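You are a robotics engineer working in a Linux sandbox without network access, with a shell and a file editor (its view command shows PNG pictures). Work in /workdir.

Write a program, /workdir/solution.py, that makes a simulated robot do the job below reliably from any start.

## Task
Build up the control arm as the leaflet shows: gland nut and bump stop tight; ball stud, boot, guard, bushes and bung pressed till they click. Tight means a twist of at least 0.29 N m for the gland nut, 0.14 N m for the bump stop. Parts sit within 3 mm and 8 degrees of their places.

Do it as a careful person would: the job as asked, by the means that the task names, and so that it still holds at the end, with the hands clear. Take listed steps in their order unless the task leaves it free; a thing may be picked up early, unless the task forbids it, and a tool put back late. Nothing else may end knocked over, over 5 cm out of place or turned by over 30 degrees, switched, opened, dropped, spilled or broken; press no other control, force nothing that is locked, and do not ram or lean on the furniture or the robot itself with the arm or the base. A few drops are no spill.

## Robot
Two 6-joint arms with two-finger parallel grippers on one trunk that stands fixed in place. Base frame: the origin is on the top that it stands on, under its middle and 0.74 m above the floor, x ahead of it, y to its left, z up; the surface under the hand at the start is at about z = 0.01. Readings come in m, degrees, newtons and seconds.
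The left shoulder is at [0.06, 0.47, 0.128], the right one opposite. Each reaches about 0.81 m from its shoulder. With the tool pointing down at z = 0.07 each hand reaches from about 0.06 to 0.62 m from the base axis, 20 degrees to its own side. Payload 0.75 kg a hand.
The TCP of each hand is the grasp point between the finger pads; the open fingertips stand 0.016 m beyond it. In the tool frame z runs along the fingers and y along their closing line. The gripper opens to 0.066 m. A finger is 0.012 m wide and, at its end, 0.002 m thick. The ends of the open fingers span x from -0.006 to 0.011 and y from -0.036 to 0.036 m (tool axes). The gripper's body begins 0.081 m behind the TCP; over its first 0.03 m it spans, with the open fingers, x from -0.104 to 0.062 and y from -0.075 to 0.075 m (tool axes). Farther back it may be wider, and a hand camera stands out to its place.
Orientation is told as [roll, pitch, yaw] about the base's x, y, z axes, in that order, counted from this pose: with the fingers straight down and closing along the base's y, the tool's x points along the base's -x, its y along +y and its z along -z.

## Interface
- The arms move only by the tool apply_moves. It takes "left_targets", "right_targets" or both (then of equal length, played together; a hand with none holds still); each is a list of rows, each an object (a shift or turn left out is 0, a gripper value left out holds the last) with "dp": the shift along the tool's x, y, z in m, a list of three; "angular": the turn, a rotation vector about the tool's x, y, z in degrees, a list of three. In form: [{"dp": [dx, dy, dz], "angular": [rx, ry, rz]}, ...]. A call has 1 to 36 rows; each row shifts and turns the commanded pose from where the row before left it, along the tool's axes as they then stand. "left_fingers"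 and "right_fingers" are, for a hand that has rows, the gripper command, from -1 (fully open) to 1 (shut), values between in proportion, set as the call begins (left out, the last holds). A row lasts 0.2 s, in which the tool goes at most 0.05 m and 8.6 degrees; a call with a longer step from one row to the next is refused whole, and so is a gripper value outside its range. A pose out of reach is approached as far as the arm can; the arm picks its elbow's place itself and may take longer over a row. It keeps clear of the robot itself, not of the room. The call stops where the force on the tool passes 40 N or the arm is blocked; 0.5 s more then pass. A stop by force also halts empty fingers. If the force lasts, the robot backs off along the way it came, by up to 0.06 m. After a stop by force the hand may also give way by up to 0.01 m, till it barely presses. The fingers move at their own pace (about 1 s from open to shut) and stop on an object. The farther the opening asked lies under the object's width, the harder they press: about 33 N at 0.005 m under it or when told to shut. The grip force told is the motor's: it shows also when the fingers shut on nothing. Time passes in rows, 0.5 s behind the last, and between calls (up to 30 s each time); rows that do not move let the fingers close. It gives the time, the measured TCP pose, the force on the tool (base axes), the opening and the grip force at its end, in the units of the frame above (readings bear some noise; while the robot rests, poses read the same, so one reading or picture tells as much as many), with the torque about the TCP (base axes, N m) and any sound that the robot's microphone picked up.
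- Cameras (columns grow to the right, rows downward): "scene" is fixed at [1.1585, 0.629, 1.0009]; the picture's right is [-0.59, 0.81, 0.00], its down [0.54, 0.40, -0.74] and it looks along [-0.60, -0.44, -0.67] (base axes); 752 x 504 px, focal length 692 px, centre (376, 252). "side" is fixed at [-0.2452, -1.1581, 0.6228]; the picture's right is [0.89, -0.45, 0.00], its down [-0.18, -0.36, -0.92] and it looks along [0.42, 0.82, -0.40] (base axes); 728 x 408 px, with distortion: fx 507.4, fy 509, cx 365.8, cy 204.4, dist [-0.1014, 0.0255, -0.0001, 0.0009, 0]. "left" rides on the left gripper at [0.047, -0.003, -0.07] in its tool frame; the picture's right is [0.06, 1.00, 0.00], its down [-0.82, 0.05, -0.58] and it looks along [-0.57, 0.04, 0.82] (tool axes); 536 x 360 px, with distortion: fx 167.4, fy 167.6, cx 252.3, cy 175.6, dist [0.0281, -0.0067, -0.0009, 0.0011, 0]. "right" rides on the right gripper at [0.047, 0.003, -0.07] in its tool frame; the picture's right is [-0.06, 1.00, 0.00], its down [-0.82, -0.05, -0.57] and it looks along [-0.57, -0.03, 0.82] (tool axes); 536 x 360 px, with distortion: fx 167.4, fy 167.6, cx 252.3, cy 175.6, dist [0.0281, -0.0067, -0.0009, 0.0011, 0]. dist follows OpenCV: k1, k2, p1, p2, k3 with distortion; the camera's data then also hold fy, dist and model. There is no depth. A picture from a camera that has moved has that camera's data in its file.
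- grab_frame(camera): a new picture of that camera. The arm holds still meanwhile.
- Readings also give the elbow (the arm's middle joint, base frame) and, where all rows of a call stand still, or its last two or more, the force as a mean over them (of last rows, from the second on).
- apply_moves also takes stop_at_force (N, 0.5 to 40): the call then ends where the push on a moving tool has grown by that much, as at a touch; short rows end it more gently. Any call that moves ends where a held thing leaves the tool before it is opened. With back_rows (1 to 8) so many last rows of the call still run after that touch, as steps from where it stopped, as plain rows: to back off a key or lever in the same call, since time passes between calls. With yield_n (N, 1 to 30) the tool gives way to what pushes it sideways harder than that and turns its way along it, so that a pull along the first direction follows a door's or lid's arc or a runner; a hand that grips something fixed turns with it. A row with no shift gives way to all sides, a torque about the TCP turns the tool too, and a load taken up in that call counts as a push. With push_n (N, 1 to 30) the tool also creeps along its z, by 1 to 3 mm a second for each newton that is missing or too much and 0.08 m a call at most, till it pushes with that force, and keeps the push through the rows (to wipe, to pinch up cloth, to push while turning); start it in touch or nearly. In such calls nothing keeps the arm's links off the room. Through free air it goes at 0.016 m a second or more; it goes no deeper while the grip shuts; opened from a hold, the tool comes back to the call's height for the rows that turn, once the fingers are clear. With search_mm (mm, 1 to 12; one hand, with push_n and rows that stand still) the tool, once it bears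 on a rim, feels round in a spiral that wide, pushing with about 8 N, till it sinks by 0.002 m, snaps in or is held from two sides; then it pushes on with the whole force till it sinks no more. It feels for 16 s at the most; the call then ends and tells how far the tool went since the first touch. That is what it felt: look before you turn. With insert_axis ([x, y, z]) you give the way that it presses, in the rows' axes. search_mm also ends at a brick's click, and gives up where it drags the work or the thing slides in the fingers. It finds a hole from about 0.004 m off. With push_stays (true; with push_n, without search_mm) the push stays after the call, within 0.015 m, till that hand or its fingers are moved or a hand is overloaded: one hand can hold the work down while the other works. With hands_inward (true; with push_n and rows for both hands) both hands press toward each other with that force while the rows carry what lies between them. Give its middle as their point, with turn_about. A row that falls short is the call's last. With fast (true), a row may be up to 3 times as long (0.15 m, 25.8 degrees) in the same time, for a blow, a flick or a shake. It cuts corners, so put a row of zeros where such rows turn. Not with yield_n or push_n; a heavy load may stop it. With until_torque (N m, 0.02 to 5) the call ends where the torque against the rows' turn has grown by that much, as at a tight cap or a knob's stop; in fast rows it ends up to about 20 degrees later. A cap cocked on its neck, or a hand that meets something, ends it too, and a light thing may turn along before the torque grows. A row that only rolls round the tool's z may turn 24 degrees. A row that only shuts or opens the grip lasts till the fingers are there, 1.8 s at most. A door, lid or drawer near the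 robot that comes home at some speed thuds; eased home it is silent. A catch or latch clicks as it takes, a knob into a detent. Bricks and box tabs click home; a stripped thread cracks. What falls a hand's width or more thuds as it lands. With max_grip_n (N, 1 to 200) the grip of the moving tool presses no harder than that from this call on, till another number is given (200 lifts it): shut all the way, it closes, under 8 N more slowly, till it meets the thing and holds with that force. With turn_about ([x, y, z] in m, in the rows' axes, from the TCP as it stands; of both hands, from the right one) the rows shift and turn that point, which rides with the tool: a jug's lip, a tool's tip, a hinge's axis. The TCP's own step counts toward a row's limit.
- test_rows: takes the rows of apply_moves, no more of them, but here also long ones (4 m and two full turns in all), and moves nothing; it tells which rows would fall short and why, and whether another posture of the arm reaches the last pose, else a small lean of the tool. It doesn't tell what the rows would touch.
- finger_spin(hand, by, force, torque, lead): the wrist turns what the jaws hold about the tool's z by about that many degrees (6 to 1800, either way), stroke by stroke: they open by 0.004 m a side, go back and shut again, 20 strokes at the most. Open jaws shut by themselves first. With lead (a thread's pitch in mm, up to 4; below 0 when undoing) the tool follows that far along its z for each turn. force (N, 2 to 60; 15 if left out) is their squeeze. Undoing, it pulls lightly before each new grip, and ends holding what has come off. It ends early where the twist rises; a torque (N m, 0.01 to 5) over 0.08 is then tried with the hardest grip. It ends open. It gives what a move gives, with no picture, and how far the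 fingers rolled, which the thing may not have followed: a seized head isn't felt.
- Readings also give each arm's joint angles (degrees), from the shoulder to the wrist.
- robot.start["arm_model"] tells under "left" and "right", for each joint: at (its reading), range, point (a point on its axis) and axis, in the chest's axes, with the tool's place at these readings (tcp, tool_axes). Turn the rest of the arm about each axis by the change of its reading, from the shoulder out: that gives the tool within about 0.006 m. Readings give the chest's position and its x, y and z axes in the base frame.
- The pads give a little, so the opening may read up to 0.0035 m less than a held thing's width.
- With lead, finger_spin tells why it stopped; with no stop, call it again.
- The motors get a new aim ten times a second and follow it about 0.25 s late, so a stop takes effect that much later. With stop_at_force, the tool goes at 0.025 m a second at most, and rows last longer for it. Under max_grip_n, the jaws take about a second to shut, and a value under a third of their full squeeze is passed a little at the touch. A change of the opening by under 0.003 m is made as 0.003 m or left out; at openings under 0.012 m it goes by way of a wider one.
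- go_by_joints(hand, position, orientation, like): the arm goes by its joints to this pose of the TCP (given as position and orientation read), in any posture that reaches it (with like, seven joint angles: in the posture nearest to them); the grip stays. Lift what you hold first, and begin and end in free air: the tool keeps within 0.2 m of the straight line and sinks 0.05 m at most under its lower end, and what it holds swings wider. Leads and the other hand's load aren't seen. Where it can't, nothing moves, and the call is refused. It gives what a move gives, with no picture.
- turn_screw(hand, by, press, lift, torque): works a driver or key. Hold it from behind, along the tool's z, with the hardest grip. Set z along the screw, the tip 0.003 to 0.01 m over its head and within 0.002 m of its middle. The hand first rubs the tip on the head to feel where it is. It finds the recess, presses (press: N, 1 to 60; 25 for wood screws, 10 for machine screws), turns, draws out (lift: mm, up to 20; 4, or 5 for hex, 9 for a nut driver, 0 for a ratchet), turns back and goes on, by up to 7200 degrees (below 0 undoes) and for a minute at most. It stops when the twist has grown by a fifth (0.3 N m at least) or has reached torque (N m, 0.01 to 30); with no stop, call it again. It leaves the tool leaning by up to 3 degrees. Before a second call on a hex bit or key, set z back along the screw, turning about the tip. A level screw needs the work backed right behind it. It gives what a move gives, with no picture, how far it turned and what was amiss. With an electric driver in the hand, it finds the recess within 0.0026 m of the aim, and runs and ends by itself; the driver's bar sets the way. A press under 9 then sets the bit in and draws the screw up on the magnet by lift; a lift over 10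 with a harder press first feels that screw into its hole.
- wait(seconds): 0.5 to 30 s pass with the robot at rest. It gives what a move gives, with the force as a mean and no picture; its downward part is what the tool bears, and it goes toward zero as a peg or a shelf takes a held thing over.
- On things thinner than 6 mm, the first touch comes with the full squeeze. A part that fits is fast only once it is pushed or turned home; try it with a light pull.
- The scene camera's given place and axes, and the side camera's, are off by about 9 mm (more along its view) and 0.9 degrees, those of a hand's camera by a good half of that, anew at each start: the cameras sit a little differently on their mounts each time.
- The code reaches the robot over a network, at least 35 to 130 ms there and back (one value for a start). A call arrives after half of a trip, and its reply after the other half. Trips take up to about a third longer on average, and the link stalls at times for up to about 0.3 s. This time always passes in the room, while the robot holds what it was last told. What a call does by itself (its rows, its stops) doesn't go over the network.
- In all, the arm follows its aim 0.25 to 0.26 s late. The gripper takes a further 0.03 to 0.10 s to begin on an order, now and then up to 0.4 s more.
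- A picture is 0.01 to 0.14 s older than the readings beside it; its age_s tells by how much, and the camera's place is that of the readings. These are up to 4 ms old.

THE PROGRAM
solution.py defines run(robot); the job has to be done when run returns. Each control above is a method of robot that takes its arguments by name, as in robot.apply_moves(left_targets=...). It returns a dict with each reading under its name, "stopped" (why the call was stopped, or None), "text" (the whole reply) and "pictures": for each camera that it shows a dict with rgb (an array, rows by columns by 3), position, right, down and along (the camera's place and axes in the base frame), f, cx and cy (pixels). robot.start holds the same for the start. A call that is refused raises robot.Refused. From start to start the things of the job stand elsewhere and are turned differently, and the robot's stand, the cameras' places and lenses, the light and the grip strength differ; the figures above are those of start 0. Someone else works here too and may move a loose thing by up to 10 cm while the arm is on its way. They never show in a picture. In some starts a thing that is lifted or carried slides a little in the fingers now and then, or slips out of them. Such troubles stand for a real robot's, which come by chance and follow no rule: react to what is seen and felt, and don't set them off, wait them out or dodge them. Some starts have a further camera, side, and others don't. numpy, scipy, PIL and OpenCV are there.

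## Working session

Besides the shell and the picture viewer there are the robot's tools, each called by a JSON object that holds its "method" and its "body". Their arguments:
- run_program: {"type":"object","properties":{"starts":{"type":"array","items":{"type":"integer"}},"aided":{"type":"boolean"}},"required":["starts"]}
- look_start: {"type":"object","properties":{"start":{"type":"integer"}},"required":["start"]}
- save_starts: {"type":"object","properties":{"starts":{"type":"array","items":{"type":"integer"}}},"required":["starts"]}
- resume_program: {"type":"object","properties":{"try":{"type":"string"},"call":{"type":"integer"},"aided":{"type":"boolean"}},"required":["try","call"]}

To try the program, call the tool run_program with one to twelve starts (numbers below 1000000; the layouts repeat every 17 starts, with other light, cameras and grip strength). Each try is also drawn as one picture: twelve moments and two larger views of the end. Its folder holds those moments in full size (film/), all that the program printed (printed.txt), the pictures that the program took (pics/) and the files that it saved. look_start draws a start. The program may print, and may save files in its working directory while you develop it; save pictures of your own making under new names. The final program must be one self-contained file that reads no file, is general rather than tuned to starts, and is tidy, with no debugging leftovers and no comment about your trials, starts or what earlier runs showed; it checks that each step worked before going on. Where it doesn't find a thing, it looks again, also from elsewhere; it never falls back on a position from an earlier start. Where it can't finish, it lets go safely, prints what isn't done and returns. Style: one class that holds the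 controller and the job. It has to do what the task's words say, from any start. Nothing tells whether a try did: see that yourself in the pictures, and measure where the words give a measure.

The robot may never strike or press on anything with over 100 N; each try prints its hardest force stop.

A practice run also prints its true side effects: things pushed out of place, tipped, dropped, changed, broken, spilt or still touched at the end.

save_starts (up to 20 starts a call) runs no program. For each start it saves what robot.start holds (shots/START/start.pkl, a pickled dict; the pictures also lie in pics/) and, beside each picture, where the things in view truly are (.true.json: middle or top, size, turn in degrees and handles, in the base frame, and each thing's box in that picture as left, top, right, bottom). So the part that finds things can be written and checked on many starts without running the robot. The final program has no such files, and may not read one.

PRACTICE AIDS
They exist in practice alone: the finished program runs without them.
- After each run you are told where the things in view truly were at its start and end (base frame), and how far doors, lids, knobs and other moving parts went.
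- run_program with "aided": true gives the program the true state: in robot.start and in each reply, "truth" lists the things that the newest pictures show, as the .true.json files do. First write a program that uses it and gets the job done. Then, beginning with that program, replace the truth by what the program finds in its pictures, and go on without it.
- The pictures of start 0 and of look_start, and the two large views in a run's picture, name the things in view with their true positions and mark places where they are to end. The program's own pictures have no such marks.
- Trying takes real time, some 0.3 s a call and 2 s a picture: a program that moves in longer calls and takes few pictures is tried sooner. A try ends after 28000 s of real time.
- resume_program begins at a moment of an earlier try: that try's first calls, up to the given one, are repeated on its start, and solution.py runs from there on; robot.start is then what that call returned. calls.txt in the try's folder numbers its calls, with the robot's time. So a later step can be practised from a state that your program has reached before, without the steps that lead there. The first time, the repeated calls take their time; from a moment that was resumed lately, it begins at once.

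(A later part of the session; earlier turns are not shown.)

{"method": "run_program", "body": {"starts": [3,4,5,6,7,8,12,13,14,15], "aided": true}}

```text
start 3: the program ran to its end; ended at 1028 s after 578 calls; force stops 0; side effects: none; picture: runs/017_start3/film.png
truly, at the start (base frame, m): ball cup middle [0.257, 0.202, 0.009], turned 91.0 degrees; bearing ring middle [0.471, 0.003, 0.005], turned 88.0 degrees; bush sleeve middle [0.305, -0.403, 0.024], turned -5.0 degrees; bush sleeve middle [0.336, -0.322, 0.024], turned -42.0 degrees; ball stud middle [0.423, 0.482, 0.047], turned -20.0 degrees; gland nut middle [0.557, 0.296, 0.009], turned -60.0 degrees; joint boot middle [0.46, 0.367, 0.012], turned 131.0 degrees; stud guard middle [0.314, 0.317, 0.033], turned 80.0 degrees; small arm bush middle [0.413, -0.334, 0.022], turned 97.0 degrees; large arm bush middle [0.457, -0.475, 0.022], turned 3.0 degrees; bump stop middle [0.087, -0.175, 0.02], turned 162.0 degrees; drain bung middle [0.491, -0.177, 0.01], turned 94.0 degrees; leaflet middle [0.659, -0.052, 0.133], turned -94.0 degrees
truly, at the end (base frame, m): ball cup middle [0.285, 0.1, 0.046], turned 91.0 degrees; bearing ring middle [0.285, 0.1, 0.059], turned 41.0 degrees; bush sleeve middle [0.305, -0.403, 0.024], turned -5.0 degrees; bush sleeve middle [0.336, -0.322, 0.024], turned -42.0 degrees; ball stud middle [0.285, 0.1, 0.089], turned -77.0 degrees; gland nut middle [0.285, 0.1, 0.069], turned 76.0 degrees; joint boot middle [0.46, 0.367, 0.012], turned 131.0 degrees; stud guard middle [0.314, 0.317, 0.033], turned 80.0 degrees; small arm bush middle [0.413, -0.334, 0.022], turned 97.0 degrees; large arm bush middle [0.457, -0.475, 0.022], turned 3.0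 degrees; bump stop middle [0.087, -0.175, 0.02], turned 162.0 degrees; drain bung middle [0.491, -0.177, 0.01], turned 94.0 degrees; parts bin middle [0.665, -0.58, 0.063], turned -88.0 degrees
gland nut: the left arm stopped: out of reach; trying again
Stopped, since the gland nut wasn't found. Not done: gland nut, joint boot, stud guard, large arm bush, small arm bush, bush sleeve, bush sleeve, bump stop, drain bung.

start 4: the program ran to its end; ended at 584 s after 362 calls; force stops 0; side effects: none; picture: runs/017_start4/film.png
truly, at the start (base frame, m): ball cup middle [0.22, -0.101, 0.009], turned 178.0 degrees; bearing ring middle [0.362, 0.35, 0.005], turned 15.0 degrees; bush sleeve middle [0.381, -0.348, 0.024], turned 20.0 degrees; bush sleeve middle [0.466, -0.379, 0.024], turned -103.0 degrees; ball stud middle [0.517, 0.194, 0.047], turned -86.0 degrees; gland nut middle [0.457, 0.464, 0.009], turned -125.0 degrees; joint boot middle [0.372, 0.441, 0.012], turned -179.0 degrees; stud guard middle [0.579, 0.309, 0.033], turned 170.0 degrees; small arm bush middle [0.172, -0.263, 0.022], turned 96.0 degrees; large arm bush middle [0.525, -0.07, 0.022], turned -175.0 degrees; bump stop middle [0.406, -0.27, 0.02], turned 86.0 degrees; drain bung middle [0.37, -0.535, 0.01], turned 103.0 degrees; leaflet middle [0.69, 0.029, 0.133], turned -84.0 degrees
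truly, at the end (base frame, m): ball cup middle [0.335, 0.15, 0.046], turned 180.0 degrees; bearing ring middle [0.335, 0.15, 0.059], turned 13.0 degrees; bush sleeve middle [0.381, -0.348, 0.024], turned 20.0 degrees; bush sleeve middle [0.466, -0.379, 0.024], turned -103.0 degrees; ball stud middle [0.335, 0.15, 0.089], turned -95.0 degrees; gland nut middle [0.335, 0.15, 0.069], turned -8.0 degrees; joint boot middle [0.372, 0.441, 0.012], turned -179.0 degrees; stud guard middle [0.579, 0.309, 0.033], turned 170.0 degrees; small arm bush middle [0.172, -0.263, 0.022], turned 96.0 degrees; large arm bush middle [0.525, -0.07, 0.022], turned -175.0 degrees; bump stop middle [0.406, -0.27, 0.02], turned 86.0 degrees; drain bung middle [0.37, -0.535, 0.01], turned 103.0 degrees; parts bin middle [0.715, -0.53, 0.063], turned -88.0 degrees
ball cup: it caught on the way into its seat; trying again
gland nut: the left arm stopped: out of reach; trying again
Stopped, since the gland nut wasn't found. Not done: gland nut, joint boot, stud guard, large arm bush, small arm bush, bush sleeve, bush sleeve, bump stop, drain bung.

start 5: the program ran to its end; ended at 534 s after 319 calls; force stops 0; side effects: none; picture: runs/017_start5/film.png
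truly, at the start (base frame, m): ball cup middle [0.094, 0.07, 0.009], turned 2.0 degrees; bearing ring middle [0.536, 0.432, 0.005], turned -60.0 degrees; bush sleeve middle [0.464, -0.189, 0.024], turned -145.0 degrees; bush sleeve middle [0.403, -0.332, 0.024], turned 101.0 degrees; ball stud middle [0.238, 0.317, 0.047], turned -36.0 degrees; gland nut middle [0.255, 0.395, 0.009], turned -20.0 degrees; joint boot middle [0.461, 0.349, 0.012], turned 39.0 degrees; stud guard middle [0.294, 0.602, 0.033], turned -129.0 degrees; small arm bush middle [0.16, -0.258, 0.022], turned -37.0 degrees; large arm bush middle [0.365, -0.224, 0.022], turned 125.0 degrees; bump stop middle [0.242, -0.365, 0.02], turned 66.0 degrees; drain bung middle [0.143, -0.134, 0.01], turned 149.0 degrees; leaflet middle [0.606, 0.04, 0.133], turned -88.0 degrees
truly, at the end (base frame, m): ball cup middle [0.285, 0.2, 0.046], turned -44.0 degrees; bearing ring middle [0.285, 0.2, 0.059], turned -106.0 degrees; bush sleeve middle [0.464, -0.189, 0.024], turned -145.0 degrees; bush sleeve middle [0.403, -0.332, 0.024], turned 101.0 degrees; ball stud middle [0.285, 0.2, 0.089], turned -33.0 degrees; gland nut middle [0.285, 0.2, 0.069], turned 119.0 degrees; joint boot middle [0.461, 0.349, 0.012], turned 39.0 degrees; stud guard middle [0.294, 0.602, 0.033], turned -129.0 degrees; small arm bush middle [0.16, -0.258, 0.022], turned -37.0 degrees; large arm bush middle [0.365, -0.224, 0.022], turned 125.0 degrees; bump stop middle [0.242, -0.365, 0.02], turned 66.0 degrees; drain bung middle [0.143, -0.134, 0.01], turned 149.0 degrees; parts bin middle [0.665, -0.48, 0.063], turned -88.0 degrees
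gland nut: the left arm stopped: out of reach; trying again
Stopped, since the gland nut wasn't found. Not done: gland nut, joint boot, stud guard, large arm bush, small arm bush, bush sleeve, bush sleeve, bump stop, drain bung.

start 6: the program ran to its end; ended at 558 s after 331 calls; force stops 0; side effects: none; picture: runs/017_start6/film.png
truly, at the start (base frame, m): ball cup middle [0.284, 0.389, 0.009], turned -54.0 degrees; bearing ring middle [0.106, 0.239, 0.005], turned 148.0 degrees; bush sleeve middle [0.12, -0.335, 0.024], turned -77.0 degrees; bush sleeve middle [0.424, -0.419, 0.024], turned -36.0 degrees; ball stud middle [0.424, -0.033, 0.047], turned -84.0 degrees; gland nut middle [0.364, 0.307, 0.009], turned -66.0 degrees; joint boot middle [0.089, 0.034, 0.012], turned -149.0 degrees; stud guard middle [0.443, 0.125, 0.033], turned -141.0 degrees; small arm bush middle [0.436, -0.312, 0.022], turned 92.0 degrees; large arm bush middle [0.442, -0.14, 0.022], turned -140.0 degrees; bump stop middle [0.352, -0.419, 0.02], turned 140.0 degrees; drain bung middle [0.205, -0.416, 0.01], turned 139.0 degrees; leaflet middle [0.623, -0.041, 0.133], turned -92.0 degrees
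truly, at the end (base frame, m): ball cup middle [0.235, 0.05, 0.046], turned -69.0 degrees; bearing ring middle [0.235, 0.05, 0.059], turned 147.0 degrees; bush sleeve middle [0.12, -0.335, 0.024], turned -77.0 degrees; bush sleeve middle [0.424, -0.419, 0.024], turned -36.0 degrees; ball stud middle [0.235, 0.05, 0.089], turned -57.0 degrees; gland nut middle [0.235, 0.05, 0.069], turned 81.0 degrees; joint boot middle [0.089, 0.034, 0.012], turned -149.0 degrees; stud guard middle [0.443, 0.125, 0.033], turned -141.0 degrees; small arm bush middle [0.436, -0.312, 0.022], turned 92.0 degrees; large arm bush middle [0.442, -0.14, 0.022], turned -140.0 degrees; bump stop middle [0.352, -0.419, 0.02], turned 140.0 degrees; drain bung middle [0.205, -0.416, 0.01], turned 139.0 degrees; parts bin middle [0.615, -0.63, 0.063], turned -88.0 degrees
ball cup: the fingers didn't get round it; trying again
gland nut: the left arm stopped: out of reach; trying again
Stopped, since the gland nut wasn't found. Not done: gland nut, joint boot, stud guard, large arm bush, small arm bush, bush sleeve, bush sleeve, bump stop, drain bung.

start 7: the program ran to its end; ended at 513 s after 318 calls; force stops 0; side effects: none; picture: runs/017_start7/film.png
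truly, at the start (base frame, m): ball cup middle [0.351, 0.234, 0.009], turned -49.0 degrees; bearing ring middle [0.48, 0.266, 0.005], turned 152.0 degrees; bush sleeve middle [0.392, -0.509, 0.024], turned 43.0 degrees; bush sleeve middle [0.527, -0.212, 0.024], turned -37.0 degrees; ball stud middle [0.555, 0.22, 0.047], turned -49.0 degrees; gland nut middle [0.485, 0.463, 0.009], turned 168.0 degrees; joint boot middle [0.535, 0.047, 0.012], turned 55.0 degrees; stud guard middle [0.244, 0.439, 0.033], turned -40.0 degrees; small arm bush middle [0.357, -0.312, 0.022], turned -36.0 degrees; large arm bush middle [0.496, -0.37, 0.022], turned -120.0 degrees; bump stop middle [0.407, -0.415, 0.02], turned -49.0 degrees; drain bung middle [0.257, -0.243, 0.01], turned 90.0 degrees; leaflet middle [0.715, -0.02, 0.133], turned -87.0 degrees
truly, at the end (base frame, m): bearing ring middle [0.335, 0.149, 0.059], turned 139.0 degrees; bush sleeve middle [0.392, -0.509, 0.024], turned 43.0 degrees; bush sleeve middle [0.527, -0.212, 0.024], turned -37.0 degrees; ball stud middle [0.335, 0.15, 0.089], turned -62.0 degrees; gland nut middle [0.335, 0.15, 0.069], turned -69.0 degrees; joint boot middle [0.535, 0.047, 0.012], turned 55.0 degrees; stud guard middle [0.244, 0.439, 0.033], turned -40.0 degrees; small arm bush middle [0.357, -0.312, 0.022], turned -36.0 degrees; large arm bush middle [0.496, -0.37, 0.022], turned -120.0 degrees; bump stop middle [0.407, -0.415, 0.02], turned -49.0 degrees; drain bung middle [0.257, -0.243, 0.01], turned 90.0 degrees; parts bin middle [0.715, -0.53, 0.063], turned -88.0 degrees
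gland nut: the left arm stopped: out of reach; trying again
Stopped, since the gland nut wasn't found. Not done: gland nut, joint boot, stud guard, large arm bush, small arm bush, bush sleeve, bush sleeve, bump stop, drain bung.

start 8: the program ran to its end; ended at 500 s after 313 calls; force stops 0; side effects: none; picture: runs/017_start8/film.png
truly, at the start (base frame, m): ball cup middle [0.319, 0.26, 0.009], turned 32.0 degrees; bearing ring middle [0.405, 0.265, 0.005], turned 97.0 degrees; bush sleeve middle [0.213, -0.302, 0.024], turned -48.0 degrees; bush sleeve middle [0.474, -0.403, 0.024], turned -101.0 degrees; ball stud middle [0.365, 0.342, 0.047], turned -95.0 degrees; gland nut middle [0.178, 0.246, 0.009], turned 92.0 degrees; joint boot middle [0.632, 0.386, 0.012], turned 59.0 degrees; stud guard middle [0.488, 0.345, 0.033], turned -13.0 degrees; small arm bush middle [0.615, -0.498, 0.022], turned -57.0 degrees; large arm bush middle [0.333, -0.465, 0.022], turned 126.0 degrees; bump stop middle [0.293, -0.541, 0.02], turned 78.0 degrees; drain bung middle [0.239, -0.369, 0.01], turned -178.0 degrees; leaflet middle [0.685, -0.165, 0.133], turned -96.0 degrees
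truly, at the end (base frame, m): ball cup middle [0.335, 0.049, 0.046], turned 45.0 degrees; bearing ring middle [0.335, 0.049, 0.059], turned 68.0 degrees; bush sleeve middle [0.213, -0.302, 0.024], turned -48.0 degrees; bush sleeve middle [0.474, -0.403, 0.024], turned -101.0 degrees; ball stud middle [0.335, 0.049, 0.089], turned -126.0 degrees; gland nut middle [0.335, 0.05, 0.069], turned -85.0 degrees; joint boot middle [0.632, 0.386, 0.012], turned 59.0 degrees; stud guard middle [0.488, 0.345, 0.033], turned -13.0 degrees; small arm bush middle [0.615, -0.498, 0.022], turned -57.0 degrees; large arm bush middle [0.333, -0.465, 0.022], turned 126.0 degrees; bump stop middle [0.293, -0.541, 0.02], turned 78.0 degrees; drain bung middle [0.239, -0.369, 0.01], turned -178.0 degrees
gland nut: the left arm stopped: out of reach; trying again
Stopped, since the gland nut wasn't found. Not done: gland nut, joint boot, stud guard, large arm bush, small arm bush, bush sleeve, bush sleeve, bump stop, drain bung.

start 12: the program ran to its end; ended at 445 s after 261 calls; force stops 0; side effects: none; picture: runs/017_start12/film.png
truly, at the start (base frame, m): ball cup middle [0.201, -0.103, 0.009], turned 5.0 degrees; bearing ring middle [0.527, 0.291, 0.005], turned 8.0 degrees; bush sleeve middle [0.397, -0.4, 0.024], turned -148.0 degrees; bush sleeve middle [0.203, -0.3, 0.024], turned 106.0 degrees; ball stud middle [0.496, 0.154, 0.047], turned 96.0 degrees; gland nut middle [0.294, 0.199, 0.009], turned 90.0 degrees; joint boot middle [0.656, 0.252, 0.012], turned -68.0 degrees; stud guard middle [0.593, 0.362, 0.033], turned -132.0 degrees; small arm bush middle [0.61, -0.459, 0.022], turned -91.0 degrees; large arm bush middle [0.487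, -0.446, 0.022], turned 86.0 degrees; bump stop middle [0.251, -0.367, 0.02], turned 138.0 degrees; drain bung middle [0.155, -0.344, 0.01], turned 6.0 degrees; leaflet middle [0.606, -0.102, 0.133], turned -93.0 degrees
truly, at the end (base frame, m): ball cup middle [0.335, 0.05, 0.046], turned 25.0 degrees; bearing ring middle [0.392, 0.0, 0.015], turned -15.0 degrees; bush sleeve middle [0.397, -0.4, 0.024], turned -148.0 degrees; bush sleeve middle [0.203, -0.3, 0.024], turned 106.0 degrees; ball stud middle [0.335, 0.05, 0.089], turned 70.0 degrees; gland nut middle [0.294, 0.199, 0.009], turned 90.0 degrees; joint boot middle [0.656, 0.252, 0.012], turned -68.0 degrees; stud guard middle [0.593, 0.362, 0.033], turned -132.0 degrees; small arm bush middle [0.61, -0.459, 0.022], turned -91.0 degrees; large arm bush middle [0.487, -0.446, 0.022], turned 86.0 degrees; bump stop middle [0.251, -0.367, 0.02], turned 138.0 degrees; drain bung middle [0.155, -0.344, 0.01], turned 6.0 degrees
bearing ring: it slipped out of the fingers; trying again
Stopped, since the bearing ring wasn't found. Not done: bearing ring, gland nut, joint boot, stud guard, large arm bush, small arm bush, bush sleeve, bush sleeve, bump stop, drain bung.

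start 13: the program ran to its end; ended at 620 s after 368 calls; force stops 0; side effects: none; picture: runs/017_start13/film.png
truly, at the start (base frame, m): ball cup middle [0.311, 0.279, 0.009], turned 31.0 degrees; bearing ring middle [0.447, 0.502, 0.005], turned 159.0 degrees; bush sleeve middle [0.633, -0.401, 0.024], turned -60.0 degrees; bush sleeve middle [0.195, -0.272, 0.024], turned 81.0 degrees; ball stud middle [0.182, 0.348, 0.047], turned -150.0 degrees; gland nut middle [0.558, 0.422, 0.009], turned -175.0 degrees; joint boot middle [0.568, 0.255, 0.012], turned -28.0 degrees; stud guard middle [0.428, 0.354, 0.033], turned -143.0 degrees; small arm bush middle [0.568, -0.327, 0.022], turned -170.0 degrees; large arm bush middle [0.557, -0.175, 0.022], turned -172.0 degrees; bump stop middle [0.307, -0.316, 0.02], turned 31.0 degrees; drain bung middle [0.481, -0.38, 0.01], turned -3.0 degrees
truly, at the end (base frame, m): ball cup middle [0.335, 0.15, 0.046], turned 8.0 degrees; bearing ring middle [0.335, 0.151, 0.059], turned 113.0 degrees; bush sleeve middle [0.633, -0.401, 0.024], turned -60.0 degrees; bush sleeve middle [0.195, -0.272, 0.024], turned 81.0 degrees; ball stud middle [0.335, 0.15, 0.089], turned -150.0 degrees; gland nut middle [0.335, 0.15, 0.069], turned -43.0 degrees; joint boot middle [0.568, 0.255, 0.012], turned -28.0 degrees; stud guard middle [0.428, 0.354, 0.033], turned -143.0 degrees; small arm bush middle [0.568, -0.327, 0.022], turned -170.0 degrees; large arm bush middle [0.557, -0.175, 0.022], turned -172.0 degrees; bump stop middle [0.307, -0.316, 0.02], turned 31.0 degrees; drain bung middle [0.481, -0.38, 0.01], turned -3.0 degrees; parts bin middle [0.715, -0.53, 0.063], turned -88.0 degrees
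gland nut: the left arm stopped: out of reach; trying again
Stopped, since the gland nut wasn't found. Not done: gland nut, joint boot, stud guard, large arm bush, small arm bush, bush sleeve, bush sleeve, bump stop, drain bung.

start 14: the program ran to its end; ended at 542 s after 314 calls; force stops 0; side effects: none; picture: runs/017_start14/film.png
truly, at the start (base frame, m): ball cup middle [0.497, 0.215, 0.009], turned -33.0 degrees; bearing ring middle [0.295, 0.2, 0.005], turned -16.0 degrees; bush sleeve middle [0.128, -0.311, 0.024], turned 31.0 degrees; bush sleeve middle [0.507, -0.507, 0.024], turned -168.0 degrees; ball stud middle [0.319, 0.412, 0.047], turned 48.0 degrees; gland nut middle [0.087, 0.213, 0.009], turned 10.0 degrees; joint boot middle [0.414, 0.388, 0.012], turned 12.0 degrees; stud guard middle [0.211, 0.215, 0.033], turned -133.0 degrees; small arm bush middle [0.476, -0.132, 0.022], turned -2.0 degrees; large arm bush middle [0.116, -0.071, 0.022], turned -113.0 degrees; bump stop middle [0.591, -0.367, 0.02], turned -155.0 degrees; drain bung middle [0.323, -0.381, 0.01], turned -22.0 degrees; leaflet middle [0.637, 0.02, 0.133], turned -90.0 degrees
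truly, at the end (base frame, m): ball cup middle [0.285, 0.1, 0.046], turned -26.0 degrees; bearing ring middle [0.285, 0.1, 0.059], turned -73.0 degrees; bush sleeve middle [0.128, -0.311, 0.024], turned 31.0 degrees; bush sleeve middle [0.507, -0.507, 0.024], turned -168.0 degrees; ball stud middle [0.285, 0.1, 0.089], turned 5.0 degrees; gland nut middle [0.285, 0.1, 0.069], turned -136.0 degrees; joint boot middle [0.414, 0.388, 0.012], turned 12.0 degrees; stud guard middle [0.211, 0.215, 0.033], turned -133.0 degrees; small arm bush middle [0.476, -0.132, 0.022], turned -2.0 degrees; large arm bush middle [0.116, -0.071, 0.022], turned -113.0 degrees; bump stop middle [0.591, -0.367, 0.02], turned -155.0 degrees; drain bung middle [0.323, -0.381, 0.01], turned -22.0 degrees; parts bin middle [0.665, -0.58, 0.063], turned -88.0 degrees
gland nut: the left arm stopped: out of reach; trying again
Stopped, since the gland nut wasn't found. Not done: gland nut, joint boot, stud guard, large arm bush, small arm bush, bush sleeve, bush sleeve, bump stop, drain bung.

start 15: the program ran to its end; ended at 540 s after 324 calls; force stops 0; side effects: none; picture: runs/017_start15/film.png
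truly, at the start (base frame, m): ball cup middle [0.328, 0.317, 0.009], turned -1.0 degrees; bearing ring middle [0.225, 0.334, 0.005], turned -141.0 degrees; bush sleeve middle [0.378, -0.361, 0.024], turned -157.0 degrees; bush sleeve middle [0.157, -0.226, 0.024], turned 28.0 degrees; ball stud middle [0.435, 0.279, 0.047], turned 28.0 degrees; gland nut middle [0.532, 0.208, 0.009], turned -11.0 degrees; joint boot middle [0.152, 0.353, 0.012], turned 20.0 degrees; stud guard middle [0.418, 0.415, 0.033], turned 129.0 degrees; small arm bush middle [0.185, -0.316, 0.022], turned 120.0 degrees; large arm bush middle [0.538, -0.199, 0.022], turned 114.0 degrees; bump stop middle [0.512, -0.416, 0.02], turned 56.0 degrees; drain bung middle [0.31, -0.457, 0.01], turned 124.0 degrees; leaflet middle [0.702, -0.098, 0.133], turned -94.0 degrees
truly, at the end (base frame, m): ball cup middle [0.336, 0.05, 0.046], turned 0.0 degrees; bearing ring middle [0.335, 0.049, 0.059], turned -158.0 degrees; bush sleeve middle [0.378, -0.361, 0.024], turned -157.0 degrees; bush sleeve middle [0.157, -0.226, 0.024], turned 28.0 degrees; ball stud middle [0.336, 0.05, 0.089], turned -2.0 degrees; gland nut middle [0.335, 0.05, 0.069], turned 155.0 degrees; joint boot middle [0.152, 0.353, 0.012], turned 20.0 degrees; stud guard middle [0.418, 0.415, 0.033], turned 129.0 degrees; small arm bush middle [0.185, -0.316, 0.022], turned 120.0 degrees; large arm bush middle [0.538, -0.199, 0.022], turned 114.0 degrees; bump stop middle [0.512, -0.416, 0.02], turned 56.0 degrees; drain bung middle [0.31, -0.457, 0.01], turned 124.0 degrees
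gland nut: the left arm stopped: out of reach; trying again
Stopped, since the gland nut wasn't found. Not done: gland nut, joint boot, stud guard, large arm bush, small arm bush, bush sleeve, bush sleeve, bump stop, drain bung.
```

```bash
cd /workdir/dev; for s in 3 4 5 6 7 8 12 13 14 15; do echo == $s; W=150 ./lg 17 $s 1 900 'PRINT|cpu|left the tool|crack|pop|Error'; done
```

```text
== 3
[216 329s] PRINT gland nut: the left arm stopped: out of reach; trying again
[578 1028s] PRINT Stopped, since the gland nut wasn't found. Not done: gland nut, joint boot, stud guard, large arm bush, small arm bush, bush sleeve,
[578 1028s] cpu 192 MB 340
== 4
[77 175s] PRINT ball cup: it caught on the way into its seat; trying again
[234 354s] PRINT gland nut: the left arm stopped: out of reach; trying again
[362 584s] PRINT Stopped, since the gland nut wasn't found. Not done: gland nut, joint boot, stud guard, large arm bush, small arm bush, bush sleeve, 
[362 584s] cpu 102 MB 263
== 5
[191 294s] PRINT gland nut: the left arm stopped: out of reach; trying again
[319 534s] PRINT Stopped, since the gland nut wasn't found. Not done: gland nut, joint boot, stud guard, large arm bush, small arm bush, bush sleeve, 
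[319 534s] cpu 104 MB 257
== 6
[59 128s] PRINT ball cup: the fingers didn't get round it; trying again
[203 320s] PRINT gland nut: the left arm stopped: out of reach; trying again
[331 557s] PRINT Stopped, since the gland nut wasn't found. Not done: gland nut, joint boot, stud guard, large arm bush, small arm bush, bush sleeve, 
[331 557s] cpu 109 MB 261
== 7
[190 276s] PRINT gland nut: the left arm stopped: out of reach; trying again
[318 513s] PRINT Stopped, since the gland nut wasn't found. Not done: gland nut, joint boot, stud guard, large arm bush, small arm bush, bush sleeve, 
[318 513s] cpu 103 MB 259
== 8
[183 264s] PRINT gland nut: the left arm stopped: out of reach; trying again
[313 500s] PRINT Stopped, since the gland nut wasn't found. Not done: gland nut, joint boot, stud guard, large arm bush, small arm bush, bush sleeve, 
[313 500s] cpu 111 MB 258
== 12
[133 212s] . l hover/travel part [379.7 81.9 166.1 -1.2 -0.5] w0.0 F [2.2, -1.5, 0.9] {'stopped': 'row 11 (left hand): the held thing left the tool; t
[133 212s] PRINT bearing ring: it slipped out of the fingers; trying again
[261 445s] PRINT Stopped, since the bearing ring wasn't found. Not done: bearing ring, gland nut, joint boot, stud guard, large arm bush, small arm bu
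[261 445s] cpu 115 MB 255
== 13
[190 280s] PRINT gland nut: the left arm stopped: out of reach; trying again
[368 620s] PRINT Stopped, since the gland nut wasn't found. Not done: gland nut, joint boot, stud guard, large arm bush, small arm bush, bush sleeve, 
[368 620s] cpu 123 MB 277
== 14
[186 302s] PRINT gland nut: the left arm stopped: out of reach; trying again
[314 542s] PRINT Stopped, since the gland nut wasn't found. Not done: gland nut, joint boot, stud guard, large arm bush, small arm bush, bush sleeve, 
[314 542s] cpu 99 MB 257
== 15
[196 297s] PRINT gland nut: the left arm stopped: out of reach; trying again
[324 540s] PRINT Stopped, since the gland nut wasn't found. Not done: gland nut, joint boot, stud guard, large arm bush, small arm bush, bush sleeve, 
[324 540s] cpu 108 MB 260
```

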